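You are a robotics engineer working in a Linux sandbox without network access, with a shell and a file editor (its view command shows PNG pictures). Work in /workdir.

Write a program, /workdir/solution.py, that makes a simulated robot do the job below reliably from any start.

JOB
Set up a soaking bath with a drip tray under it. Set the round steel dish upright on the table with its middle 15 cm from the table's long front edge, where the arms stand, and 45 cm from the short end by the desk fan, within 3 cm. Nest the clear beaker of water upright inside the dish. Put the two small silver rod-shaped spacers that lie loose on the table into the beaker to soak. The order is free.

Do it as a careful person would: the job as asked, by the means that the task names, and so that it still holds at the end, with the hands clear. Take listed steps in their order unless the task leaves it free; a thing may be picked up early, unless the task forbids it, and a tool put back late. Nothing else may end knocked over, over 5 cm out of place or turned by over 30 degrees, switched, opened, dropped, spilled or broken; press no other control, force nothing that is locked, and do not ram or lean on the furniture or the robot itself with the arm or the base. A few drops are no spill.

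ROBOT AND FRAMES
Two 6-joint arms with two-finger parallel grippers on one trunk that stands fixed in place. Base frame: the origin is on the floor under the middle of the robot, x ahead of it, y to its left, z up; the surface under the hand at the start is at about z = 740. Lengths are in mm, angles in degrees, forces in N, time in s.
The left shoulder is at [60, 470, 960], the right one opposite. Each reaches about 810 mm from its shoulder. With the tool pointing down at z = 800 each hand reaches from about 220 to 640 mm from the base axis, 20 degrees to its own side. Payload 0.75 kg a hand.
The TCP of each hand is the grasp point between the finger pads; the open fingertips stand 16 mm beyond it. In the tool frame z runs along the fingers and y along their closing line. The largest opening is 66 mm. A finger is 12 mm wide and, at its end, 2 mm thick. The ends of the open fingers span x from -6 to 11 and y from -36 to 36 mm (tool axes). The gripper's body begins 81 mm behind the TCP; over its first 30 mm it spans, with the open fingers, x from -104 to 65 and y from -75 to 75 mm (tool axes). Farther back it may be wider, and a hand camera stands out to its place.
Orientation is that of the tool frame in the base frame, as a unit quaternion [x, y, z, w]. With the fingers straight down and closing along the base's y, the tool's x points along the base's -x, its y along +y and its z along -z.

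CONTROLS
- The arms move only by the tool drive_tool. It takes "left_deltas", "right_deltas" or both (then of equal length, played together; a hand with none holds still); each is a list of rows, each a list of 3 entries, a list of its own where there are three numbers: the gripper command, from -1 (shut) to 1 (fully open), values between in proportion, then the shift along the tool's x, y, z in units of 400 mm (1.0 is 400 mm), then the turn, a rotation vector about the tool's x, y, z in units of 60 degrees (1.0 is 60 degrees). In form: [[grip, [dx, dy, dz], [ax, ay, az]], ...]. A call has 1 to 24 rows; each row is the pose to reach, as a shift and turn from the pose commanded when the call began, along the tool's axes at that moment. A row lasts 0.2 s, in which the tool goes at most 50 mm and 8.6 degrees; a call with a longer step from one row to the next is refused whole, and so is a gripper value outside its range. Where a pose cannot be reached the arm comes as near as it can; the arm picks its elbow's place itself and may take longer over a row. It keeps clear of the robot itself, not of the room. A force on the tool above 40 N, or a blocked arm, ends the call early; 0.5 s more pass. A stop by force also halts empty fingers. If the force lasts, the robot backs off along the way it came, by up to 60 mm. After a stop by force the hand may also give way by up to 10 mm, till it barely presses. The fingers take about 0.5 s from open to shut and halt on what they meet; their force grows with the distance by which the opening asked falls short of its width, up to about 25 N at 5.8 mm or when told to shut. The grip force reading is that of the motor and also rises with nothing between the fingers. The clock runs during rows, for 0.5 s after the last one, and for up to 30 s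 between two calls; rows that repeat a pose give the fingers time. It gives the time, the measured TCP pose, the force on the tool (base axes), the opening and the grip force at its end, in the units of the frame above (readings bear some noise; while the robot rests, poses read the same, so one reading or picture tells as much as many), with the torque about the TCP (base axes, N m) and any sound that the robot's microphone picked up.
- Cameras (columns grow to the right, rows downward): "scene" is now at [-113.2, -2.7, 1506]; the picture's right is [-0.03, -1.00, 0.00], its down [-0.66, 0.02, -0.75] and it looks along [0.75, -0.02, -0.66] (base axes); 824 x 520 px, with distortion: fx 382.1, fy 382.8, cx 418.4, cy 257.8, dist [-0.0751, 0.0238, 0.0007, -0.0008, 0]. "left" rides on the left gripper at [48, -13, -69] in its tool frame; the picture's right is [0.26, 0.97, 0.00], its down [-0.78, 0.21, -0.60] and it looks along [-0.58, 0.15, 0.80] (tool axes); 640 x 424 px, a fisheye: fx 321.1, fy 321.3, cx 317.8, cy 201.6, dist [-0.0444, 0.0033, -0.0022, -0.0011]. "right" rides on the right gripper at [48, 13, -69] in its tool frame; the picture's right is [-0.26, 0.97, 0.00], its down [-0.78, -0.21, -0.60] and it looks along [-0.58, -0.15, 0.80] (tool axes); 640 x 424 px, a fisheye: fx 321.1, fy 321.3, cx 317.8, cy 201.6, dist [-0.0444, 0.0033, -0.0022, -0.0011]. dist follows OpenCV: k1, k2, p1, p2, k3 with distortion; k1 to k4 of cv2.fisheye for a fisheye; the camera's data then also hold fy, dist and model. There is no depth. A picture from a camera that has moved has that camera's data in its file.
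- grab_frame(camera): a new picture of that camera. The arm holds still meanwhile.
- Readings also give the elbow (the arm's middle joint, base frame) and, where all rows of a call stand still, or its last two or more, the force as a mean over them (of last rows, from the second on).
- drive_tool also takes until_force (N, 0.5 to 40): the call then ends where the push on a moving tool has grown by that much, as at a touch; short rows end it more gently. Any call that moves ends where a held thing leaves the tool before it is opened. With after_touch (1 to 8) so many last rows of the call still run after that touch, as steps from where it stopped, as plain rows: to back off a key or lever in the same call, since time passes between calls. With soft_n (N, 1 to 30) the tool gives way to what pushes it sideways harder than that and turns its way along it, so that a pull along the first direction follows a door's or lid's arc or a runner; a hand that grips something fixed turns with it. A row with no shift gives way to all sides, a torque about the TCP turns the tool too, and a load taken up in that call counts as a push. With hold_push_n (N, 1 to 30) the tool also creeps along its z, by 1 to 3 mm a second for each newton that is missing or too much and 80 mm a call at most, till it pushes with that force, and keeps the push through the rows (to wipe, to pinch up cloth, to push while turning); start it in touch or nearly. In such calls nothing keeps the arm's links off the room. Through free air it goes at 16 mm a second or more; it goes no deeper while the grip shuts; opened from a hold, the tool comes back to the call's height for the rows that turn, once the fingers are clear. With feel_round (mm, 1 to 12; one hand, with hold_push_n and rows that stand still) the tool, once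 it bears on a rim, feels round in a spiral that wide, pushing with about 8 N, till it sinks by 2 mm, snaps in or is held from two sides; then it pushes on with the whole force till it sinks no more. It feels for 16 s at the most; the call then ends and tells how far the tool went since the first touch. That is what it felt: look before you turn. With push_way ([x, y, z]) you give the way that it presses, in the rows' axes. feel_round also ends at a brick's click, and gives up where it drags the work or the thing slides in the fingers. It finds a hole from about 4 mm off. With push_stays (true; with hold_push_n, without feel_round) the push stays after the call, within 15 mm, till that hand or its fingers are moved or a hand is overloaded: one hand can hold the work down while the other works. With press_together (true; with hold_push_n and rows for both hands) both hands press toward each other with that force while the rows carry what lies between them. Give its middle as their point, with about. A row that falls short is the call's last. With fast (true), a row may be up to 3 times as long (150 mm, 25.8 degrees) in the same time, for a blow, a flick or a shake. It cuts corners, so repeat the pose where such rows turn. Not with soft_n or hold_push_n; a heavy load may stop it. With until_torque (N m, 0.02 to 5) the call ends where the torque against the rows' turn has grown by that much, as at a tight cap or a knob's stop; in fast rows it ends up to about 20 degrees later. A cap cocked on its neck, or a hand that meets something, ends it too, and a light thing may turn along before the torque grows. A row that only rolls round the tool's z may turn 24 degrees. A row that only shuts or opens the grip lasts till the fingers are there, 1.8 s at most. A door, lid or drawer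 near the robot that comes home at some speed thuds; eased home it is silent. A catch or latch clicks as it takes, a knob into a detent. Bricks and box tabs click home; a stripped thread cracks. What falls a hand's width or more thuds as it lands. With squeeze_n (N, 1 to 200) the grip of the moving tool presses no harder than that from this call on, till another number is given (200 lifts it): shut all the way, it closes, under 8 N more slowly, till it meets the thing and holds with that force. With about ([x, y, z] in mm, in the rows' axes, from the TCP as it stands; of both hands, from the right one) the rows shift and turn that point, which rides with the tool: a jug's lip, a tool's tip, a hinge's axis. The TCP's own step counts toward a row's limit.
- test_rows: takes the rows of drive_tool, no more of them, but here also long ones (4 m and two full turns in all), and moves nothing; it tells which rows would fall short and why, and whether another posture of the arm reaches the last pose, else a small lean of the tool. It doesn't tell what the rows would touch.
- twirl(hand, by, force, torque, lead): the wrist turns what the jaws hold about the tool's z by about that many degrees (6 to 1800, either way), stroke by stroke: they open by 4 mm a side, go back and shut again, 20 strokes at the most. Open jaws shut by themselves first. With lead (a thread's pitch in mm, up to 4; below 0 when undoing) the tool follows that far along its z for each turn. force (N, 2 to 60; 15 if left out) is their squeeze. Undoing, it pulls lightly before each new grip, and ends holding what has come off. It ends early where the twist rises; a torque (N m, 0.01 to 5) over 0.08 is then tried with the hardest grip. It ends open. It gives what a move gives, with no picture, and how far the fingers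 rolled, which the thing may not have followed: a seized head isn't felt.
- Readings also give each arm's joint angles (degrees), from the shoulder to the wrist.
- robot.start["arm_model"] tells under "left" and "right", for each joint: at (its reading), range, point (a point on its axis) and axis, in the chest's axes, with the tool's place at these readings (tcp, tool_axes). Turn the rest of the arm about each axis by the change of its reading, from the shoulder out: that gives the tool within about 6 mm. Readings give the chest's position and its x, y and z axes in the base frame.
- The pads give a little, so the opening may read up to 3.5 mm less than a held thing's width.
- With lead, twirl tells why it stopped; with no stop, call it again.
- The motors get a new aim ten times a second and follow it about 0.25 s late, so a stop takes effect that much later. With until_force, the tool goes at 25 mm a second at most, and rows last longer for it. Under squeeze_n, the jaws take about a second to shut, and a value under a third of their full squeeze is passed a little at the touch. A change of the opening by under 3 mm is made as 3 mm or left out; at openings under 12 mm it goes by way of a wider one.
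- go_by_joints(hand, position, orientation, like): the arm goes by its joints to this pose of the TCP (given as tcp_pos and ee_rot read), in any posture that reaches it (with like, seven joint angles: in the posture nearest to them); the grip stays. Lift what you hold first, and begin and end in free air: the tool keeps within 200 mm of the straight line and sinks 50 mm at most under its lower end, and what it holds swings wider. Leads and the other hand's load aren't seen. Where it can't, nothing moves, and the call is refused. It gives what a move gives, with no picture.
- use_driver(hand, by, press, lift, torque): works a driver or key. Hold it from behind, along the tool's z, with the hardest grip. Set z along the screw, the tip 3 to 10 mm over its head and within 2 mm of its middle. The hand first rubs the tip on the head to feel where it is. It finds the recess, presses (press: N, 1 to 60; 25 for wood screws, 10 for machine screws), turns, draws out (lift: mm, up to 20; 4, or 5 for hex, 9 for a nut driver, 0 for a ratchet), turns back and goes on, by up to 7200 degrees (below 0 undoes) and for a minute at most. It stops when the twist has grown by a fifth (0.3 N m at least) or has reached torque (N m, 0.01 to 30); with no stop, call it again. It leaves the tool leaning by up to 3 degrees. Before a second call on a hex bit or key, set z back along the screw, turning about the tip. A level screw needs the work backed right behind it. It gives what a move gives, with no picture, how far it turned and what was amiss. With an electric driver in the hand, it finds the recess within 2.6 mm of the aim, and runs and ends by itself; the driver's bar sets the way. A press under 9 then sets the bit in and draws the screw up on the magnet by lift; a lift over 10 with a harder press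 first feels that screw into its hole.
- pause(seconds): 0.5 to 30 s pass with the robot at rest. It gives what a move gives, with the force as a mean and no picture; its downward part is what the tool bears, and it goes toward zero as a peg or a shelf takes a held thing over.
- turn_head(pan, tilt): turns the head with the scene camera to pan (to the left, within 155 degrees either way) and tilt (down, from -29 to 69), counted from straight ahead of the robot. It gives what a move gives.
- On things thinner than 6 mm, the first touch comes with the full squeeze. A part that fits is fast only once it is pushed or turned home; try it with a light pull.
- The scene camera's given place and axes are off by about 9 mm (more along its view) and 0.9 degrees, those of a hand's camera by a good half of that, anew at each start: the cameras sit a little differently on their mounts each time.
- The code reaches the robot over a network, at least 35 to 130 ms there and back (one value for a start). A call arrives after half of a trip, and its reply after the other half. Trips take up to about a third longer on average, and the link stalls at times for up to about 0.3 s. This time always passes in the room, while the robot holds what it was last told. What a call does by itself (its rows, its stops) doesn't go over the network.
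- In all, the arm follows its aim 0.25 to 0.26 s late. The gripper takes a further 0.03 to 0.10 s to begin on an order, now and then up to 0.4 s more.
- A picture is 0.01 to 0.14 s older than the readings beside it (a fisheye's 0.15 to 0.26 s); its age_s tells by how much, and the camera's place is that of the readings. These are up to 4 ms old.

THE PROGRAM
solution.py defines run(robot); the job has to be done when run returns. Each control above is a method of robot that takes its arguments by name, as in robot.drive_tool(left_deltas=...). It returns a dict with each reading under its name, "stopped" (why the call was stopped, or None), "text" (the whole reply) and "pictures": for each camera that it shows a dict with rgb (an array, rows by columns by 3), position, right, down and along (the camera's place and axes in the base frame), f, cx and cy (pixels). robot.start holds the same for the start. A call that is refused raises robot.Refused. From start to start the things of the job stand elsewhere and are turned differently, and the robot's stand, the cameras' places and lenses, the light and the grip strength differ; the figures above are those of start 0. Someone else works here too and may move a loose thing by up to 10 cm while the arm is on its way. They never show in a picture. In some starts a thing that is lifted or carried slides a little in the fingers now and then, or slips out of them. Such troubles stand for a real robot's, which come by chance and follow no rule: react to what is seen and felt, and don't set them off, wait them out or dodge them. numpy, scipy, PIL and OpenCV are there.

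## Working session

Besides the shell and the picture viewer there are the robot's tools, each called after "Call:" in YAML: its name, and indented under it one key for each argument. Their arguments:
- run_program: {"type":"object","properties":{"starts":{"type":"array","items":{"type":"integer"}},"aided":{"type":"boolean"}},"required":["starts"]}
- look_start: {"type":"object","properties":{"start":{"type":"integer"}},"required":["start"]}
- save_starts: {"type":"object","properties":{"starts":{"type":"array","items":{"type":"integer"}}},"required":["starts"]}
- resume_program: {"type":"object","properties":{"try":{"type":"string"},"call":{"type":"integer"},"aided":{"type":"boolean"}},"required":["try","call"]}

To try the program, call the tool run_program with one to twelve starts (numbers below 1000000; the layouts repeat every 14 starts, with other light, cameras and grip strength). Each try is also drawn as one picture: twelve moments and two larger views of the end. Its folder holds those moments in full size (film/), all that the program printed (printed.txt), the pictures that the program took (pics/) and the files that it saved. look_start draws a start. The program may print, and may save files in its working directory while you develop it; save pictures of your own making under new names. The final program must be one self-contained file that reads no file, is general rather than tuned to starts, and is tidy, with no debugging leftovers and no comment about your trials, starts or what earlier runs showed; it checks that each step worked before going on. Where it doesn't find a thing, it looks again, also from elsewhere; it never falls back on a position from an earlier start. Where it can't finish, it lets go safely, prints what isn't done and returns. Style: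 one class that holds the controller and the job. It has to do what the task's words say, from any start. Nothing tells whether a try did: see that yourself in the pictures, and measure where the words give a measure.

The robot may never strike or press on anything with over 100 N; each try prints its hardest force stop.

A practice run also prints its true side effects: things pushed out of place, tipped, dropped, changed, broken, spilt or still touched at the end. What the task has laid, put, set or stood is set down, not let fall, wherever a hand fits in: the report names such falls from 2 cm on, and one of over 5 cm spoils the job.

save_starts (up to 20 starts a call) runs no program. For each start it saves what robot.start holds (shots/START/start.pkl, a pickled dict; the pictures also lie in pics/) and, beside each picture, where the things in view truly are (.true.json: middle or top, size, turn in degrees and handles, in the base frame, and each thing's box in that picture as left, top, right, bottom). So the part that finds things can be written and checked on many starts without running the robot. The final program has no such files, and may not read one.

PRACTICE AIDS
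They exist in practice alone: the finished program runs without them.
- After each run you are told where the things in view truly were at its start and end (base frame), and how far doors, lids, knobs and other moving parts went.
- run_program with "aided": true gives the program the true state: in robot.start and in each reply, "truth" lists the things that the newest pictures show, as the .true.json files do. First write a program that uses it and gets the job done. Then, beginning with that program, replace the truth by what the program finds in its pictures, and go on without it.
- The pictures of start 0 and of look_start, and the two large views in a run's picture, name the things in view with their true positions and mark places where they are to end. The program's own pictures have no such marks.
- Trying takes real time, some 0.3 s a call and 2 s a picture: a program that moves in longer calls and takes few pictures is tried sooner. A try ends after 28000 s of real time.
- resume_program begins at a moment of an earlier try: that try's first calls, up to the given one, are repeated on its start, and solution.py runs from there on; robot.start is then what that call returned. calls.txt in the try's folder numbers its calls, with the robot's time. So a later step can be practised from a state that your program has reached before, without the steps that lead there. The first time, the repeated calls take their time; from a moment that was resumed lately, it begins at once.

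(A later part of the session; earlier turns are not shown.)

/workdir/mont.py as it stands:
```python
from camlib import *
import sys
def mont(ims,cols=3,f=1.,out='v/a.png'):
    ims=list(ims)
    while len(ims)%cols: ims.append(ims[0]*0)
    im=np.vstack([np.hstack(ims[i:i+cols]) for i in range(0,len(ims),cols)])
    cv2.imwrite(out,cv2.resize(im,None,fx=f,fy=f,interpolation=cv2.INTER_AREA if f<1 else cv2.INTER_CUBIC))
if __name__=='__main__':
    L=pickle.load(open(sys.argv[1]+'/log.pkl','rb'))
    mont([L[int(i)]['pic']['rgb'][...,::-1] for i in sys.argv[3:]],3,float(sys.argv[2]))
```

View /workdir/v/a.png

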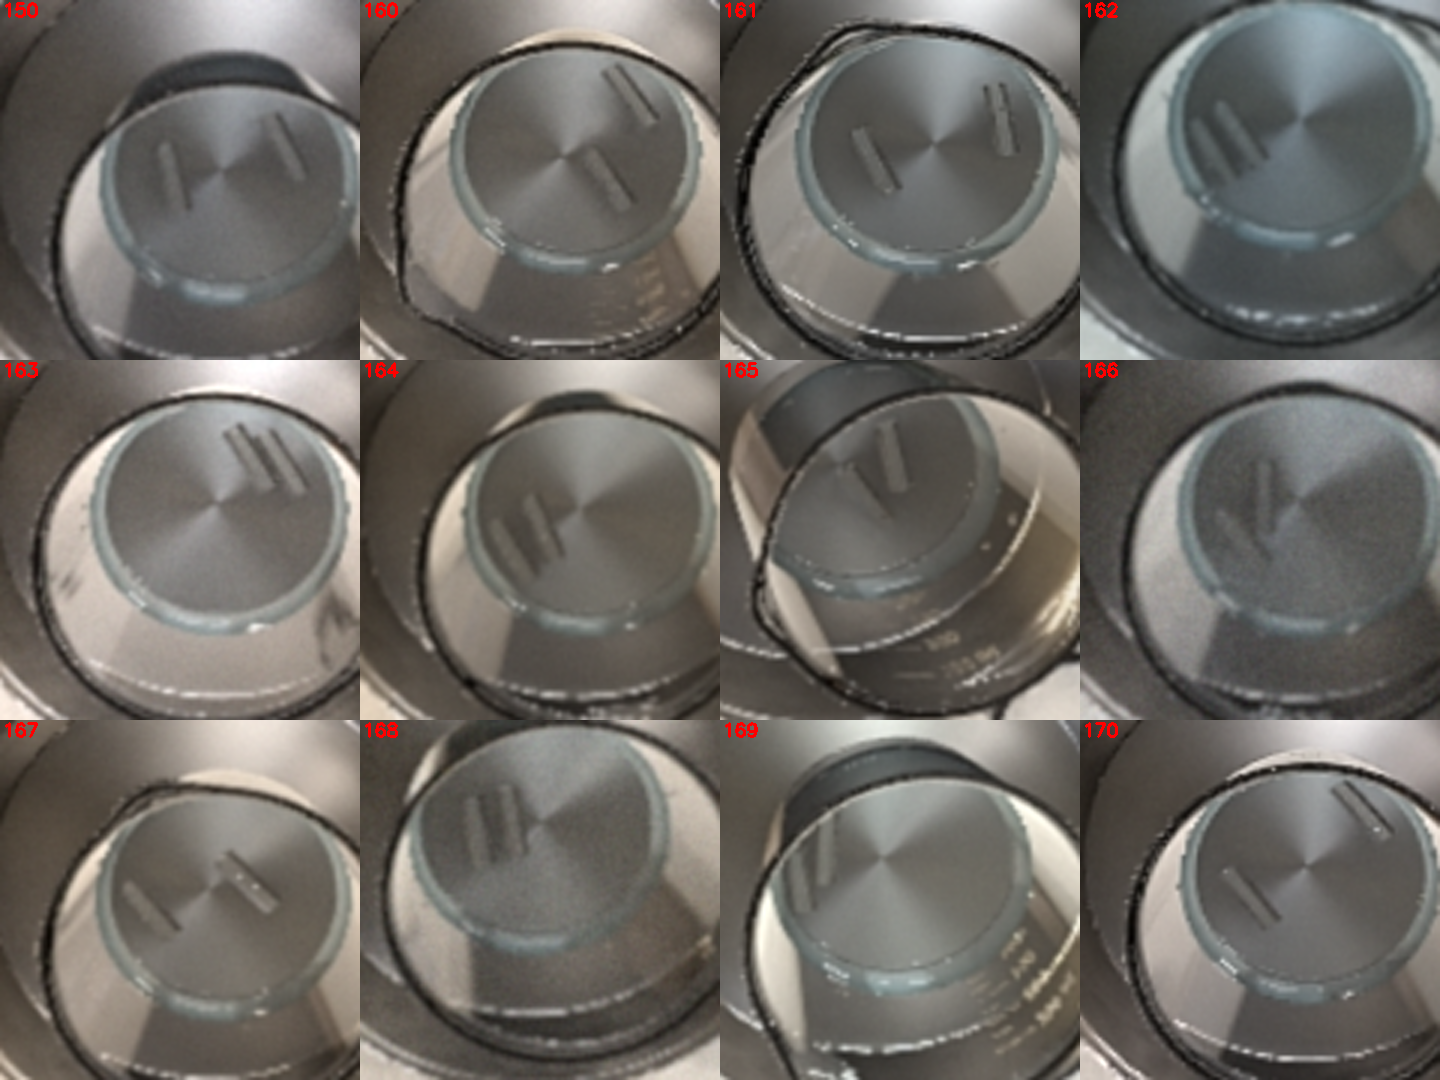

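Call:
run_program:
  starts: [171,172,173,174,175,176,177,178,179,180,181,182]

```text
start 171: the program ran to its end; ended at 312 s after 189 calls; force stops 1, the hardest at 40 N; side effects: none; picture: runs/048_start171/film.png
truly, at the start (base frame, mm): steel parts dish middle [435.0, 147.0, 761.0], turned -178.0 degrees; table front strip top [435.0, -170.0, 740.0], turned -90.0 degrees; lab beaker middle [412.0, -278.0, 787.0], turned 105.0 degrees; 20 mm steel spacer middle [476.0, -257.0, 743.0], turned -92.0 degrees; 20 mm steel spacer middle [506.0, -154.0, 743.0], turned 153.0 degrees; soldering iron middle [681.0, 50.0, 778.0], turned -90.0 degrees; kitchen scale tare button middle [575.0, 245.0, 759.0], slid to -0.0 (shut 0.0, open 2.0); sponge middle [630.0, 155.0, 756.0]; cell tester button middle [606.0, -250.0, 763.0], slid to -0.0 (shut 0.0, open 2.0); soldering iron cord middle [642.0, -13.0, 748.0]; green practice board middle [610.0, -120.0, 744.0], turned -84.0 degrees; green rechargeable cell middle [583.0, -355.0, 747.0], turned -95.0 degrees; soldering iron rest middle [668.0, 50.0, 761.0], turned -90.0 degrees; orange cell tester middle [635.0, -250.0, 754.0], turned -90.0 degrees; blue rechargeable cell middle [625.0, -358.0, 747.0], turned -91.0 degrees
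truly, at the end (base frame, mm): steel parts dish middle [450.0, -40.0, 761.0], turned 178.0 degrees; table front strip top [435.0, -170.0, 740.0], turned -90.0 degrees; lab beaker middle [451.0, -40.0, 801.0], turned 108.0 degrees; kitchen scale tare button middle [575.0, 245.0, 759.0], slid to -0.0 (shut 0.0, open 2.0); green rechargeable cell middle [583.0, -355.0, 747.0], turned -95.0 degrees; cell tester button middle [606.0, -250.0, 763.0], slid to -0.0 (shut 0.0, open 2.0); blue memory card middle [590.0, -440.0, 741.0], turned -98.0 degrees
truly, parts that move: kitchen scale tare button slides from 0 (shut) to 2 (open) mm: -0 at the start, -0 to -0 on the way, -0 at the end; cell tester button slides from 0 (shut) to 2 (open) mm: -0 at the start, -0 to -0 on the way, -0 at the end; desk fan vanes turns from 0 (shut) to 180 (open) degrees: 0 at the start, 0 to 0 on the way, 0 at the end; desk fan speed dial turns from 0 (shut) to 120 (open) degrees: 0 at the start, 0 to 0 on the way, 0 at the end; soldering heat dial turns from 0 (shut) to 200 (open) degrees: 0 at the start, 0 to 0 on the way, 0 at the end; soldering station switch slides from 0 (shut) to 14 (open) mm: 0 at the start, 0 to 0 on the way, 0 at the end; card writer button slides from 0 (shut) to 2 (open) mm: -0 at the start, -0 to -0 on the way, -0 at the end; battery pack switch slides from 0 (shut) to 14 (open) mm: 0 at the start, 0 to 0 on the way, 0 at the end
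Done: both spacers in the beaker.
Done: the hands clear.
Done: the dish at its place with the beaker in it.

start 172: the program ran to its end; ended at 383 s after 234 calls; force stops 1, the hardest at 40 N; side effects: none; picture: runs/048_start172/film.png
truly, at the start (base frame, mm): steel parts dish middle [351.0, 171.0, 761.0], turned -96.0 degrees; table front strip top [335.0, -120.0, 740.0], turned -90.0 degrees; lab beaker middle [317.0, -138.0, 787.0], turned -98.0 degrees; 20 mm steel spacer middle [446.0, -197.0, 743.0], turned 129.0 degrees; 20 mm steel spacer middle [403.0, -140.0, 743.0], turned -55.0 degrees; soldering iron middle [581.0, 100.0, 778.0], turned -90.0 degrees; soldering iron cord middle [542.0, 37.0, 748.0]; sponge middle [530.0, 205.0, 756.0]; soldering iron rest middle [568.0, 100.0, 761.0], turned -90.0 degrees; green practice board middle [510.0, -70.0, 744.0], turned -84.0 degrees; kitchen scale tare button middle [475.0, 295.0, 759.0], slid to -0.0 (shut 0.0, open 2.0); cell tester button middle [506.0, -200.0, 763.0], slid to -0.0 (shut 0.0, open 2.0); orange cell tester middle [535.0, -200.0, 754.0], turned -90.0 degrees; green rechargeable cell middle [483.0, -305.0, 747.0], turned -95.0 degrees; soldering station switch middle [698.0, 13.0, 807.0], slid to 0.0 (shut 0.0, open 14.0); blue rechargeable cell middle [525.0, -308.0, 747.0], turned -91.0 degrees
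truly, at the end (base frame, mm): steel parts dish middle [361.0, 24.0, 761.0], turned -97.0 degrees; table front strip top [335.0, -120.0, 740.0], turned -90.0 degrees; lab beaker middle [363.0, 30.0, 801.0], turned -89.0 degrees; kitchen scale tare button middle [475.0, 295.0, 759.0], slid to -0.0 (shut 0.0, open 2.0); green rechargeable cell middle [483.0, -305.0, 747.0], turned -95.0 degrees; blue memory card middle [490.0, -390.0, 741.0], turned -98.0 degrees; cell tester button middle [506.0, -200.0, 763.0], slid to -0.0 (shut 0.0, open 2.0); blue rechargeable cell middle [525.0, -308.0, 747.0], turned -91.0 degrees; sponge middle [530.0, 205.0, 756.0]; orange cell tester middle [535.0, -200.0, 754.0], turned -90.0 degrees; orange rechargeable cell middle [559.0, -311.0, 747.0], turned -87.0 degrees; black memory card middle [550.0, -390.0, 741.0], turned -84.0 degrees; kitchen scale middle [561.0, 350.0, 749.0], turned -90.0 degrees; purple rechargeable cell middle [601.0, -314.0, 747.0], turned -83.0 degrees; soldering iron middle [581.0, 100.0, 778.0], turned -90.0 degrees; green practice board middle [510.0, -70.0, 744.0], turned -84.0 degrees
truly, parts that move: kitchen scale tare button slides from 0 (shut) to 2 (open) mm: -0 at the start, -0 to -0 on the way, -0 at the end; cell tester button slides from 0 (shut) to 2 (open) mm: -0 at the start, -0 to -0 on the way, -0 at the end; soldering station switch slides from 0 (shut) to 14 (open) mm: 0 at the start, 0 to 0 on the way, 0 at the end; desk fan vanes turns from 0 (shut) to 180 (open) degrees: 0 at the start, 0 to 0 on the way, 0 at the end; card writer button slides from 0 (shut) to 2 (open) mm: -0 at the start, -0 to -0 on the way, -0 at the end; soldering heat dial turns from 0 (shut) to 200 (open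) degrees: 0 at the start, 0 to 0 on the way, 0 at the end
Mishap: the spacer is no longer where it was.
Done: both spacers in the beaker.
Done: the hands clear.
Done: the dish at its place with the beaker in it.

start 173: the program ran to its end; ended at 415 s after 242 calls; force stops 0; side effects: none; picture: runs/048_start173/film.png
truly, at the start (base frame, mm): steel parts dish middle [449.0, 69.0, 761.0], turned 167.0 degrees; table front strip top [435.0, -170.0, 740.0], turned -90.0 degrees; lab beaker middle [508.0, -238.0, 787.0], turned 165.0 degrees; 20 mm steel spacer middle [424.0, -248.0, 743.0], turned -22.0 degrees; 20 mm steel spacer middle [508.0, -168.0, 743.0], turned -53.0 degrees; green rechargeable cell middle [583.0, -355.0, 747.0], turned -95.0 degrees; cell tester button middle [606.0, -250.0, 763.0], slid to -0.0 (shut 0.0, open 2.0); blue rechargeable cell middle [625.0, -358.0, 747.0], turned -91.0 degrees; blue memory card middle [590.0, -440.0, 741.0], turned -98.0 degrees; orange cell tester middle [635.0, -250.0, 754.0], turned -90.0 degrees; orange rechargeable cell middle [659.0, -361.0, 747.0], turned -87.0 degrees; black memory card middle [650.0, -440.0, 741.0], turned -84.0 degrees; green practice board middle [610.0, -120.0, 744.0], turned -84.0 degrees; purple rechargeable cell middle [701.0, -364.0, 747.0], turned -83.0 degrees
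truly, at the end (base frame, mm): steel parts dish middle [449.0, -39.0, 761.0], turned 167.0 degrees; table front strip top [435.0, -170.0, 740.0], turned -90.0 degrees; lab beaker middle [446.0, -37.0, 801.0], turned 180.0 degrees; green rechargeable cell middle [583.0, -355.0, 747.0], turned -95.0 degrees; kitchen scale tare button middle [575.0, 245.0, 759.0], slid to -0.0 (shut 0.0, open 2.0); cell tester button middle [606.0, -250.0, 763.0], slid to -0.0 (shut 0.0, open 2.0); blue memory card middle [590.0, -440.0, 741.0], turned -98.0 degrees
truly, parts that move: cell tester button slides from 0 (shut) to 2 (open) mm: -0 at the start, -0 to -0 on the way, -0 at the end; kitchen scale tare button slides from 0 (shut) to 2 (open) mm: -0 at the start, -0 to -0 on the way, -0 at the end; desk fan vanes turns from 0 (shut) to 180 (open) degrees: 0 at the start, 0 to 0 on the way, 0 at the end; desk fan speed dial turns from 0 (shut) to 120 (open) degrees: 0 at the start, 0 to 0 on the way, 0 at the end; soldering station switch slides from 0 (shut) to 14 (open) mm: 0 at the start, 0 to 0 on the way, 0 at the end; soldering heat dial turns from 0 (shut) to 200 (open) degrees: 0 at the start, 0 to 0 on the way, 0 at the end; card writer button slides from 0 (shut) to 2 (open) mm: -0 at the start, -0 to -0 on the way, -0 at the end; battery pack switch slides from 0 (shut) to 14 (open) mm: 0 at the start, 0 to 0 on the way, 0 at the end
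Mishap: stopped in row 9 (right hand): the held thing left the tool; the commanded pose is now the measured one.
Done: both spacers in the beaker.
Done: the hands clear.
Done: the dish at its place with the beaker in it.

start 174: the program ran to its end; ended at 292 s after 181 calls; force stops 0; side effects: none; picture: runs/048_start174/film.png
truly, at the start (base frame, mm): steel parts dish middle [381.0, 143.0, 761.0], turned -80.0 degrees; table front strip top [385.0, -170.0, 740.0], turned -90.0 degrees; lab beaker middle [293.0, -244.0, 787.0], turned 91.0 degrees; 20 mm steel spacer middle [362.0, -144.0, 743.0], turned -120.0 degrees; 20 mm steel spacer middle [486.0, -214.0, 743.0], turned 161.0 degrees; kitchen scale tare button middle [525.0, 245.0, 759.0], slid to -0.0 (shut 0.0, open 2.0); soldering iron middle [631.0, 50.0, 778.0], turned -90.0 degrees; sponge middle [580.0, 155.0, 756.0]; cell tester button middle [556.0, -250.0, 763.0], slid to -0.0 (shut 0.0, open 2.0); soldering iron cord middle [592.0, -13.0, 748.0]; soldering iron rest middle [618.0, 50.0, 761.0], turned -90.0 degrees; green rechargeable cell middle [533.0, -355.0, 747.0], turned -95.0 degrees; orange cell tester middle [585.0, -250.0, 754.0], turned -90.0 degrees; green practice board middle [560.0, -120.0, 744.0], turned -84.0 degrees; blue rechargeable cell middle [575.0, -358.0, 747.0], turned -91.0 degrees; kitchen scale middle [611.0, 300.0, 749.0], turned -90.0 degrees
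truly, at the end (base frame, mm): steel parts dish middle [403.0, -36.0, 761.0], turned -85.0 degrees; table front strip top [385.0, -170.0, 740.0], turned -90.0 degrees; lab beaker middle [402.0, -37.0, 801.0], turned 89.0 degrees; kitchen scale tare button middle [525.0, 245.0, 759.0], slid to -0.0 (shut 0.0, open 2.0); green rechargeable cell middle [533.0, -355.0, 747.0], turned -95.0 degrees; cell tester button middle [556.0, -250.0, 763.0], slid to -0.0 (shut 0.0, open 2.0); blue memory card middle [540.0, -440.0, 741.0], turned -98.0 degrees; blue rechargeable cell middle [575.0, -358.0, 747.0], turned -91.0 degrees; orange cell tester middle [585.0, -250.0, 754.0], turned -90.0 degrees; orange rechargeable cell middle [609.0, -361.0, 747.0], turned -87.0 degrees; kitchen scale middle [611.0, 300.0, 749.0], turned -90.0 degrees; black memory card middle [600.0, -440.0, 741.0], turned -84.0 degrees; sponge middle [580.0, 155.0, 756.0]
truly, parts that move: kitchen scale tare button slides from 0 (shut) to 2 (open) mm: -0 at the start, -0 to -0 on the way, -0 at the end; cell tester button slides from 0 (shut) to 2 (open) mm: -0 at the start, -0 to -0 on the way, -0 at the end; desk fan vanes turns from 0 (shut) to 180 (open) degrees: 0 at the start, 0 to 0 on the way, 0 at the end; soldering heat dial turns from 0 (shut) to 200 (open) degrees: 0 at the start, 0 to 0 on the way, 0 at the end; soldering station switch slides from 0 (shut) to 14 (open) mm: 0 at the start, 0 to 0 on the way, 0 at the end; card writer button slides from 0 (shut) to 2 (open) mm: -0 at the start, -0 to -0 on the way, -0 at the end
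Mishap: the spacer is no longer where it was.
Done: both spacers in the beaker.
Done: the hands clear.
Done: the dish at its place with the beaker in it.

start 175: the program ran to its end; ended at 283 s after 186 calls; force stops 0; side effects: none; picture: runs/048_start175/film.png
truly, at the start (base frame, mm): steel parts dish middle [400.0, 150.0, 761.0], turned -90.0 degrees; table front strip top [385.0, -170.0, 740.0], turned -90.0 degrees; lab beaker middle [306.0, -216.0, 787.0], turned 5.0 degrees; 20 mm steel spacer middle [394.0, -122.0, 743.0], turned -19.0 degrees; 20 mm steel spacer middle [489.0, -200.0, 743.0], turned 14.0 degrees; kitchen scale tare button middle [525.0, 245.0, 759.0], slid to -0.0 (shut 0.0, open 2.0); soldering iron middle [631.0, 50.0, 778.0], turned -90.0 degrees; sponge middle [580.0, 155.0, 756.0]; cell tester button middle [556.0, -250.0, 763.0], slid to -0.0 (shut 0.0, open 2.0); soldering iron cord middle [592.0, -13.0, 748.0]; soldering iron rest middle [618.0, 50.0, 761.0], turned -90.0 degrees; green rechargeable cell middle [533.0, -355.0, 747.0], turned -95.0 degrees; orange cell tester middle [585.0, -250.0, 754.0], turned -90.0 degrees; green practice board middle [560.0, -120.0, 744.0], turned -84.0 degrees; blue rechargeable cell middle [575.0, -358.0, 747.0], turned -91.0 degrees; orange rechargeable cell middle [609.0, -361.0, 747.0], turned -87.0 degrees
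truly, at the end (base frame, mm): steel parts dish middle [402.0, -36.0, 761.0], turned -95.0 degrees; table front strip top [385.0, -170.0, 740.0], turned -90.0 degrees; lab beaker middle [401.0, -33.0, 801.0], turned 6.0 degrees; kitchen scale tare button middle [525.0, 245.0, 759.0], slid to -0.0 (shut 0.0, open 2.0); green rechargeable cell middle [533.0, -355.0, 747.0], turned -95.0 degrees; cell tester button middle [556.0, -250.0, 763.0], slid to -0.0 (shut 0.0, open 2.0); blue memory card middle [540.0, -440.0, 741.0], turned -98.0 degrees; blue rechargeable cell middle [575.0, -358.0, 747.0], turned -91.0 degrees; orange cell tester middle [585.0, -250.0, 754.0], turned -90.0 degrees; orange rechargeable cell middle [609.0, -361.0, 747.0], turned -87.0 degrees; kitchen scale middle [611.0, 300.0, 749.0], turned -90.0 degrees
truly, parts that move: kitchen scale tare button slides from 0 (shut) to 2 (open) mm: -0 at the start, -0 to -0 on the way, -0 at the end; cell tester button slides from 0 (shut) to 2 (open) mm: -0 at the start, -0 to -0 on the way, -0 at the end; desk fan vanes turns from 0 (shut) to 180 (open) degrees: 0 at the start, 0 to 0 on the way, 0 at the end; desk fan speed dial turns from 0 (shut) to 120 (open) degrees: 0 at the start, 0 to 0 on the way, 0 at the end; soldering heat dial turns from 0 (shut) to 200 (open) degrees: 0 at the start, 0 to 0 on the way, 0 at the end; soldering station switch slides from 0 (shut) to 14 (open) mm: 0 at the start, 0 to 0 on the way, 0 at the end; card writer button slides from 0 (shut) to 2 (open) mm: -0 at the start, -0 to -0 on the way, -0 at the end; battery pack switch slides from 0 (shut) to 14 (open) mm: 0 at the start, 0 to 0 on the way, 0 at the end
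Done: both spacers in the beaker.
Done: the hands clear.
Done: the dish at its place with the beaker in it.

start 176: the program ran to its end; ended at 326 s after 202 calls; force stops 1, the hardest at 40 N; side effects: none; picture: runs/048_start176/film.png
truly, at the start (base frame, mm): steel parts dish middle [408.0, 158.0, 761.0], turned 87.0 degrees; table front strip top [385.0, -220.0, 740.0], turned -90.0 degrees; lab beaker middle [420.0, -333.0, 787.0], turned -56.0 degrees; 20 mm steel spacer middle [375.0, -185.0, 743.0], turned -129.0 degrees; 20 mm steel spacer middle [440.0, -217.0, 743.0], turned 50.0 degrees; soldering iron middle [631.0, 0.0, 778.0], turned -90.0 degrees; sponge middle [580.0, 105.0, 756.0]; kitchen scale tare button middle [525.0, 195.0, 759.0], slid to -0.0 (shut 0.0, open 2.0); soldering iron cord middle [592.0, -63.0, 748.0]; soldering iron rest middle [618.0, 0.0, 761.0], turned -90.0 degrees; green practice board middle [560.0, -170.0, 744.0], turned -84.0 degrees; cell tester button middle [556.0, -300.0, 763.0], slid to -0.0 (shut 0.0, open 2.0); orange cell tester middle [585.0, -300.0, 754.0], turned -90.0 degrees; green rechargeable cell middle [533.0, -405.0, 747.0], turned -95.0 degrees; kitchen scale middle [611.0, 250.0, 749.0], turned -90.0 degrees
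truly, at the end (base frame, mm): steel parts dish middle [398.0, -92.0, 761.0], turned 83.0 degrees; table front strip top [385.0, -220.0, 740.0], turned -90.0 degrees; lab beaker middle [398.0, -88.0, 801.0], turned -61.0 degrees; green rechargeable cell middle [533.0, -405.0, 747.0], turned -95.0 degrees; kitchen scale tare button middle [525.0, 195.0, 759.0], slid to -0.0 (shut 0.0, open 2.0); cell tester button middle [556.0, -300.0, 763.0], slid to -0.0 (shut 0.0, open 2.0); orange cell tester middle [585.0, -300.0, 754.0], turned -90.0 degrees; blue rechargeable cell middle [575.0, -408.0, 747.0], turned -91.0 degrees; blue memory card middle [540.0, -490.0, 741.0], turned -98.0 degrees; green practice board middle [560.0, -170.0, 744.0], turned -84.0 degrees; desk fan vanes middle [592.0, 588.0, 885.0], turned to 0.0 degrees (shut 0.0, open 180.0); kitchen scale middle [611.0, 250.0, 749.0], turned -90.0 degrees; orange rechargeable cell middle [609.0, -411.0, 747.0], turned -87.0 degrees
truly, parts that move: kitchen scale tare button slides from 0 (shut) to 2 (open) mm: -0 at the start, -0 to -0 on the way, -0 at the end; cell tester button slides from 0 (shut) to 2 (open) mm: -0 at the start, -0 to -0 on the way, -0 at the end; desk fan vanes turns from 0 (shut) to 180 (open) degrees: 0 at the start, 0 to 0 on the way, 0 at the end; soldering station switch slides from 0 (shut) to 14 (open) mm: 0 at the start, 0 to 0 on the way, 0 at the end; soldering heat dial turns from 0 (shut) to 200 (open) degrees: 0 at the start, 0 to 0 on the way, 0 at the end; card writer button slides from 0 (shut) to 2 (open) mm: -0 at the start, -0 to -0 on the way, -0 at the end; battery pack switch slides from 0 (shut) to 14 (open) mm: 0 at the start, 0 to 0 on the way, 0 at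 the end
Mishap: the spacer is no longer where it was.
Done: both spacers in the beaker.
Done: the hands clear.
Done: the dish at its place with the beaker in it.

start 177: the program ran to its end; ended at 383 s after 238 calls; force stops 0; side effects: none; picture: runs/048_start177/film.png
truly, at the start (base frame, mm): steel parts dish middle [400.0, 150.0, 761.0], turned -90.0 degrees; table front strip top [385.0, -170.0, 740.0], turned -90.0 degrees; lab beaker middle [404.0, -186.0, 787.0], turned -138.0 degrees; 20 mm steel spacer middle [469.0, -310.0, 743.0], turned -160.0 degrees; 20 mm steel spacer middle [499.0, -123.0, 743.0], turned -128.0 degrees; kitchen scale tare button middle [525.0, 245.0, 759.0], slid to -0.0 (shut 0.0, open 2.0); sponge middle [580.0, 155.0, 756.0]; soldering iron middle [631.0, 50.0, 778.0], turned -90.0 degrees; soldering iron cord middle [592.0, -13.0, 748.0]; soldering iron rest middle [618.0, 50.0, 761.0], turned -90.0 degrees; green practice board middle [560.0, -120.0, 744.0], turned -84.0 degrees; kitchen scale middle [611.0, 300.0, 749.0], turned -90.0 degrees; cell tester button middle [556.0, -250.0, 763.0], slid to -0.0 (shut 0.0, open 2.0)
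truly, at the end (base frame, mm): steel parts dish middle [398.0, -40.0, 761.0], turned -95.0 degrees; table front strip top [385.0, -170.0, 740.0], turned -90.0 degrees; lab beaker middle [403.0, -38.0, 801.0], turned -144.0 degrees; kitchen scale tare button middle [525.0, 245.0, 759.0], slid to -0.0 (shut 0.0, open 2.0); green rechargeable cell middle [533.0, -355.0, 747.0], turned -95.0 degrees; cell tester button middle [556.0, -250.0, 763.0], slid to -0.0 (shut 0.0, open 2.0); blue memory card middle [540.0, -440.0, 741.0], turned -98.0 degrees; blue rechargeable cell middle [575.0, -358.0, 747.0], turned -91.0 degrees; orange cell tester middle [585.0, -250.0, 754.0], turned -90.0 degrees; kitchen scale middle [611.0, 300.0, 749.0], turned -90.0 degrees; orange rechargeable cell middle [609.0, -361.0, 747.0], turned -87.0 degrees; sponge middle [580.0, 155.0, 756.0]; black memory card middle [600.0, -440.0, 741.0], turned -84.0 degrees
truly, parts that move: kitchen scale tare button slides from 0 (shut) to 2 (open) mm: -0 at the start, -0 to -0 on the way, -0 at the end; cell tester button slides from 0 (shut) to 2 (open) mm: -0 at the start, -0 to -0 on the way, -0 at the end; desk fan vanes turns from 0 (shut) to 180 (open) degrees: 0 at the start, 0 to 0 on the way, 0 at the end; desk fan speed dial turns from 0 (shut) to 120 (open) degrees: 0 at the start, 0 to 0 on the way, 0 at the end; soldering heat dial turns from 0 (shut) to 200 (open) degrees: 0 at the start, 0 to 0 on the way, 0 at the end; soldering station switch slides from 0 (shut) to 14 (open) mm: 0 at the start, 0 to 0 on the way, 0 at the end; card writer button slides from 0 (shut) to 2 (open) mm: -0 at the start, -0 to -0 on the way, -0 at the end; battery pack switch slides from 0 (shut)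 to 14 (open) mm: 0 at the start, 0 to 0 on the way, 0 at the end
Mishap: the spacer is no longer where it was.
Mishap: the dish is no longer seen where it was.
Done: both spacers in the beaker.
Done: the hands clear.
Done: the dish at its place with the beaker in it.

start 178: the program ran to its end; ended at 261 s after 162 calls; force stops 0; side effects: none; picture: runs/048_start178/film.png
truly, at the start (base frame, mm): steel parts dish middle [337.0, 126.0, 761.0], turned -172.0 degrees; table front strip top [335.0, -170.0, 740.0], turned -90.0 degrees; lab beaker middle [245.0, -249.0, 787.0], turned 176.0 degrees; 20 mm steel spacer middle [369.0, -170.0, 743.0], turned 13.0 degrees; 20 mm steel spacer middle [455.0, -144.0, 743.0], turned -136.0 degrees; cell tester button middle [506.0, -250.0, 763.0], slid to -0.0 (shut 0.0, open 2.0); soldering iron middle [581.0, 50.0, 778.0], turned -90.0 degrees; green rechargeable cell middle [483.0, -355.0, 747.0], turned -95.0 degrees; sponge middle [530.0, 155.0, 756.0]; blue rechargeable cell middle [525.0, -358.0, 747.0], turned -91.0 degrees; kitchen scale tare button middle [475.0, 245.0, 759.0], slid to -0.0 (shut 0.0, open 2.0); orange cell tester middle [535.0, -250.0, 754.0], turned -90.0 degrees; blue memory card middle [490.0, -440.0, 741.0], turned -98.0 degrees; orange rechargeable cell middle [559.0, -361.0, 747.0], turned -87.0 degrees; soldering iron cord middle [542.0, -13.0, 748.0]; soldering iron rest middle [568.0, 50.0, 761.0], turned -90.0 degrees
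truly, at the end (base frame, mm): steel parts dish middle [357.0, -36.0, 761.0], turned -176.0 degrees; table front strip top [335.0, -170.0, 740.0], turned -90.0 degrees; lab beaker middle [357.0, -34.0, 801.0], turned 174.0 degrees; kitchen scale tare button middle [475.0, 245.0, 759.0], slid to -0.0 (shut 0.0, open 2.0); green rechargeable cell middle [483.0, -355.0, 747.0], turned -95.0 degrees; cell tester button middle [506.0, -250.0, 763.0], slid to -0.0 (shut 0.0, open 2.0); blue memory card middle [490.0, -440.0, 741.0], turned -98.0 degrees; blue rechargeable cell middle [525.0, -358.0, 747.0], turned -91.0 degrees; orange cell tester middle [535.0, -250.0, 754.0], turned -90.0 degrees; kitchen scale middle [561.0, 300.0, 749.0], turned -90.0 degrees; orange rechargeable cell middle [559.0, -361.0, 747.0], turned -87.0 degrees; sponge middle [530.0, 155.0, 756.0]; black memory card middle [550.0, -440.0, 741.0], turned -84.0 degrees; green practice board middle [510.0, -120.0, 744.0], turned -84.0 degrees; desk fan vanes middle [542.0, 638.0, 885.0], turned to 0.0 degrees (shut 0.0, open 180.0); purple rechargeable cell middle [601.0, -364.0, 747.0], turned -83.0 degrees
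truly, parts that move: cell tester button slides from 0 (shut) to 2 (open) mm: -0 at the start, -0 to -0 on the way, -0 at the end; kitchen scale tare button slides from 0 (shut) to 2 (open) mm: -0 at the start, -0 to -0 on the way, -0 at the end; desk fan vanes turns from 0 (shut) to 180 (open) degrees: 0 at the start, 0 to 0 on the way, 0 at the end; soldering heat dial turns from 0 (shut) to 200 (open) degrees: 0 at the start, 0 to 0 on the way, 0 at the end; card writer button slides from 0 (shut) to 2 (open) mm: -0 at the start, -0 to -0 on the way, -0 at the end; soldering station switch slides from 0 (shut) to 14 (open) mm: 0 at the start, 0 to 0 on the way, 0 at the end
Done: both spacers in the beaker.
Done: the hands clear.
Done: the dish at its place with the beaker in it.

start 179: the program ran to its end; ended at 365 s after 221 calls; force stops 0; side effects: none; picture: runs/048_start179/film.png
truly, at the start (base frame, mm): steel parts dish middle [450.0, 200.0, 761.0], turned -90.0 degrees; table front strip top [435.0, -120.0, 740.0], turned -90.0 degrees; lab beaker middle [497.0, -258.0, 787.0], turned 86.0 degrees; 20 mm steel spacer middle [458.0, -174.0, 743.0], turned 52.0 degrees; green rechargeable cell middle [583.0, -305.0, 747.0], turned -95.0 degrees; cell tester button middle [606.0, -200.0, 763.0], slid to -0.0 (shut 0.0, open 2.0); blue rechargeable cell middle [625.0, -308.0, 747.0], turned -91.0 degrees; blue memory card middle [590.0, -390.0, 741.0], turned -98.0 degrees; orange cell tester middle [635.0, -200.0, 754.0], turned -90.0 degrees; orange rechargeable cell middle [659.0, -311.0, 747.0], turned -87.0 degrees; black memory card middle [650.0, -390.0, 741.0], turned -84.0 degrees; purple rechargeable cell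 middle [701.0, -314.0, 747.0], turned -83.0 degrees; green practice board middle [610.0, -70.0, 744.0], turned -84.0 degrees
truly, at the end (base frame, mm): steel parts dish middle [456.0, 26.0, 761.0], turned -89.0 degrees; table front strip top [435.0, -120.0, 740.0], turned -90.0 degrees; lab beaker middle [456.0, 33.0, 801.0], turned 98.0 degrees; kitchen scale tare button middle [575.0, 295.0, 759.0], slid to -0.0 (shut 0.0, open 2.0); green rechargeable cell middle [583.0, -305.0, 747.0], turned -95.0 degrees; blue memory card middle [590.0, -390.0, 741.0], turned -98.0 degrees
truly, parts that move: cell tester button slides from 0 (shut) to 2 (open) mm: -0 at the start, -0 to -0 on the way, -0 at the end; kitchen scale tare button slides from 0 (shut) to 2 (open) mm: -0 at the start, -0 to -0 on the way, -0 at the end; desk fan vanes turns from 0 (shut) to 180 (open) degrees: 0 at the start, 0 to 0 on the way, 0 at the end; soldering heat dial turns from 0 (shut) to 200 (open) degrees: 0 at the start, 0 to 0 on the way, 0 at the end; card writer button slides from 0 (shut) to 2 (open) mm: -0 at the start, -0 to -0 on the way, -0 at the end; battery pack switch slides from 0 (shut) to 14 (open) mm: 0 at the start, 0 to 0 on the way, 0 at the end; cell charger lid turns from 0 (shut) to 110 (open) degrees: -0 at the start, -0 to -0 on the way, -0 at the end; soldering station switch slides from 0 (shut) to 14 (open) mm: 0 at the start, 0 to 0 on the way, 0 at the end
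Mishap: the spacer is not held as it should be.
Mishap: the dish is no longer seen where it was.
Done: both spacers in the beaker.
Done: the hands clear.
Done: the dish at its place with the beaker in it.

start 180: the program ran to its end; ended at 315 s after 194 calls; force stops 1, the hardest at 40 N; side effects: none; picture: runs/048_start180/film.png
truly, at the start (base frame, mm): steel parts dish middle [341.0, 222.0, 761.0], turned -92.0 degrees; table front strip top [335.0, -170.0, 740.0], turned -90.0 degrees; lab beaker middle [398.0, -319.0, 787.0], turned 157.0 degrees; 20 mm steel spacer middle [386.0, -140.0, 743.0], turned -82.0 degrees; 20 mm steel spacer middle [452.0, -181.0, 743.0], turned 135.0 degrees; soldering iron middle [581.0, 50.0, 778.0], turned -90.0 degrees; sponge middle [530.0, 155.0, 756.0]; kitchen scale tare button middle [475.0, 245.0, 759.0], slid to -0.0 (shut 0.0, open 2.0); soldering iron cord middle [542.0, -13.0, 748.0]; soldering iron rest middle [568.0, 50.0, 761.0], turned -90.0 degrees; green practice board middle [510.0, -120.0, 744.0], turned -84.0 degrees; cell tester button middle [506.0, -250.0, 763.0], slid to -0.0 (shut 0.0, open 2.0); kitchen scale middle [561.0, 300.0, 749.0], turned -90.0 degrees; orange cell tester middle [535.0, -250.0, 754.0], turned -90.0 degrees; soldering station switch middle [698.0, -37.0, 807.0], slid to 0.0 (shut 0.0, open 14.0); green rechargeable cell middle [483.0, -355.0, 747.0], turned -95.0 degrees
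truly, at the end (base frame, mm): steel parts dish middle [357.0, -30.0, 761.0], turned -99.0 degrees; table front strip top [335.0, -170.0, 740.0], turned -90.0 degrees; lab beaker middle [358.0, -35.0, 801.0], turned 159.0 degrees; kitchen scale tare button middle [475.0, 245.0, 759.0], slid to -0.0 (shut 0.0, open 2.0); green rechargeable cell middle [483.0, -355.0, 747.0], turned -95.0 degrees; cell tester button middle [506.0, -250.0, 763.0], slid to -0.0 (shut 0.0, open 2.0); blue memory card middle [490.0, -440.0, 741.0], turned -98.0 degrees; blue rechargeable cell middle [525.0, -358.0, 747.0], turned -91.0 degrees; orange cell tester middle [535.0, -250.0, 754.0], turned -90.0 degrees; orange rechargeable cell middle [559.0, -361.0, 747.0], turned -87.0 degrees; kitchen scale middle [561.0, 300.0, 749.0], turned -90.0 degrees; black memory card middle [550.0, -440.0, 741.0], turned -84.0 degrees; sponge middle [530.0, 155.0, 756.0]; green practice board middle [510.0, -120.0, 744.0], turned -84.0 degrees; purple rechargeable cell middle [601.0, -364.0, 747.0], turned -83.0 degrees; desk fan vanes middle [542.0, 638.0, 885.0], turned to 0.0 degrees (shut 0.0, open 180.0)
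truly, parts that move: kitchen scale tare button slides from 0 (shut) to 2 (open) mm: -0 at the start, -0 to -0 on the way, -0 at the end; cell tester button slides from 0 (shut) to 2 (open) mm: -0 at the start, -0 to -0 on the way, -0 at the end; soldering station switch slides from 0 (shut) to 14 (open) mm: 0 at the start, 0 to 0 on the way, 0 at the end; desk fan vanes turns from 0 (shut) to 180 (open) degrees: 0 at the start, 0 to 0 on the way, 0 at the end; soldering heat dial turns from 0 (shut) to 200 (open) degrees: 0 at the start, 0 to 0 on the way, 0 at the end; card writer button slides from 0 (shut) to 2 (open) mm: -0 at the start, -0 to -0 on the way, -0 at the end; battery pack switch slides from 0 (shut) to 14 (open) mm: 0 at the start, 0 to 0 on the way, 0 at the end; cell charger lid turns from 0 (shut) to 110 (open) degrees: -0 at the start, -0 to -0 on the way, -0 at the end
Mishap: the spacer is not held as it should be.
Done: both spacers in the beaker.
Done: the hands clear.
Done: the dish at its place with the beaker in it.

start 181: the program ran to its end; ended at 289 s after 187 calls; force stops 0; side effects: none; picture: runs/048_start181/film.png
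truly, at the start (base frame, mm): steel parts dish middle [338.0, 89.0, 761.0], turned 83.0 degrees; table front strip top [335.0, -170.0, 740.0], turned -90.0 degrees; lab beaker middle [286.0, -257.0, 787.0], turned 0.0 degrees; 20 mm steel spacer middle [432.0, -224.0, 743.0], turned 88.0 degrees; 20 mm steel spacer middle [455.0, -86.0, 743.0], turned -146.0 degrees; cell tester button middle [506.0, -250.0, 763.0], slid to -0.0 (shut 0.0, open 2.0); green rechargeable cell middle [483.0, -355.0, 747.0], turned -95.0 degrees; blue rechargeable cell middle [525.0, -358.0, 747.0], turned -91.0 degrees; orange cell tester middle [535.0, -250.0, 754.0], turned -90.0 degrees; blue memory card middle [490.0, -440.0, 741.0], turned -98.0 degrees; soldering iron middle [581.0, 50.0, 778.0], turned -90.0 degrees; orange rechargeable cell middle [559.0, -361.0, 747.0], turned -87.0 degrees; soldering iron cord middle [542.0, -13.0, 748.0]; black memory card middle [550.0, -440.0, 741.0], turned -84.0 degrees; green practice board middle [510.0, -120.0, 744.0], turned -84.0 degrees; sponge middle [530.0, 155.0, 756.0]
truly, at the end (base frame, mm): steel parts dish middle [361.0, -38.0, 761.0], turned 81.0 degrees; table front strip top [335.0, -170.0, 740.0], turned -90.0 degrees; lab beaker middle [361.0, -37.0, 801.0], turned 3.0 degrees; kitchen scale tare button middle [475.0, 245.0, 759.0], slid to -0.0 (shut 0.0, open 2.0); green rechargeable cell middle [483.0, -355.0, 747.0], turned -95.0 degrees; cell tester button middle [506.0, -250.0, 763.0], slid to -0.0 (shut 0.0, open 2.0); blue memory card middle [490.0, -440.0, 741.0], turned -98.0 degrees; blue rechargeable cell middle [525.0, -358.0, 747.0], turned -91.0 degrees; orange cell tester middle [535.0, -250.0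, 754.0], turned -90.0 degrees; kitchen scale middle [561.0, 300.0, 749.0], turned -90.0 degrees; orange rechargeable cell middle [559.0, -361.0, 747.0], turned -87.0 degrees; black memory card middle [550.0, -440.0, 741.0], turned -84.0 degrees; sponge middle [530.0, 155.0, 756.0]; green practice board middle [510.0, -120.0, 744.0], turned -84.0 degrees; desk fan vanes middle [542.0, 638.0, 885.0], turned to 0.0 degrees (shut 0.0, open 180.0); purple rechargeable cell middle [601.0, -364.0, 747.0], turned -83.0 degrees
truly, parts that move: cell tester button slides from 0 (shut) to 2 (open) mm: -0 at the start, -0 to -0 on the way, -0 at the end; kitchen scale tare button slides from 0 (shut) to 2 (open) mm: -0 at the start, -0 to -0 on the way, -0 at the end; desk fan vanes turns from 0 (shut) to 180 (open) degrees: 0 at the start, 0 to 0 on the way, 0 at the end; soldering heat dial turns from 0 (shut) to 200 (open) degrees: 0 at the start, 0 to 0 on the way, 0 at the end; card writer button slides from 0 (shut) to 2 (open) mm: -0 at the start, -0 to -0 on the way, -0 at the end; soldering station switch slides from 0 (shut) to 14 (open) mm: 0 at the start, 0 to 0 on the way, 0 at the end; cell charger lid turns from 0 (shut) to 110 (open) degrees: -0 at the start, -0 to -0 on the way, -0 at the end
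Mishap: the dish is no longer seen where it was.
Mishap: the dish is no longer seen where it was.
Done: both spacers in the beaker.
Done: the hands clear.
Done: the dish at its place with the beaker in it.

start 182: the program ran to its end; ended at 305 s after 185 calls; force stops 0; side effects: none; picture: runs/048_start182/film.png
truly, at the start (base frame, mm): steel parts dish middle [437.0, 204.0, 761.0], turned -9.0 degrees; table front strip top [435.0, -170.0, 740.0], turned -90.0 degrees; lab beaker middle [437.0, -202.0, 787.0], turned -122.0 degrees
truly, at the end (base frame, mm): steel parts dish middle [449.0, -46.0, 761.0], turned -13.0 degrees; table front strip top [435.0, -170.0, 740.0], turned -90.0 degrees; lab beaker middle [450.0, -43.0, 801.0], turned -117.0 degrees; kitchen scale tare button middle [575.0, 245.0, 759.0], slid to -0.0 (shut 0.0, open 2.0); green rechargeable cell middle [583.0, -355.0, 747.0], turned -95.0 degrees; cell tester button middle [606.0, -250.0, 763.0], slid to -0.0 (shut 0.0, open 2.0); blue memory card middle [590.0, -440.0, 741.0], turned -98.0 degrees
truly, parts that move: cell tester button slides from 0 (shut) to 2 (open) mm: -0 at the start, -0 to -0 on the way, -0 at the end; kitchen scale tare button slides from 0 (shut) to 2 (open) mm: -0 at the start, -0 to -0 on the way, -0 at the end; desk fan vanes turns from 0 (shut) to 180 (open) degrees: 0 at the start, 0 to 0 on the way, 0 at the end; desk fan speed dial turns from 0 (shut) to 120 (open) degrees: 0 at the start, 0 to 0 on the way, 0 at the end; soldering heat dial turns from 0 (shut) to 200 (open) degrees: 0 at the start, 0 to 0 on the way, 0 at the end; soldering station switch slides from 0 (shut) to 14 (open) mm: 0 at the start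, 0 to 0 on the way, 0 at the end; card writer button slides from 0 (shut) to 2 (open) mm: -0 at the start, -0 to -0 on the way, -0 at the end; battery pack switch slides from 0 (shut) to 14 (open) mm: 0 at the start, 0 to 0 on the way, 0 at the end
Done: both spacers in the beaker.
Done: the hands clear.
Done: the dish at its place with the beaker in it.
```

```bash
cd /workdir && cmp solution.py good_047.py && echo same && cat inb2.py && python3 inb2.py '048_*' && ls runs | tail -15
```

```text
same
import glob, sys, cv2, numpy as np
from mont import mont
ims=[]
for run in sorted(sum([glob.glob('runs/'+p) for p in sys.argv[1:]],[])):
    f=sorted(glob.glob(run+'/pics/*_right.png'))[-1]
    im=cv2.imread(f)[0:120,245:365]
    im=cv2.resize(im,None,fx=3,fy=3,interpolation=cv2.INTER_CUBIC)
    cv2.putText(im,run[14:],(2,16),0,.6,(0,0,255),2)
    ims.append(im)
mont(ims,4,1)
047_start168
047_start169
047_start170
048_start171
048_start172
048_start173
048_start174
048_start175
048_start176
048_start177
048_start178
048_start179
048_start180
048_start181
048_start182
```

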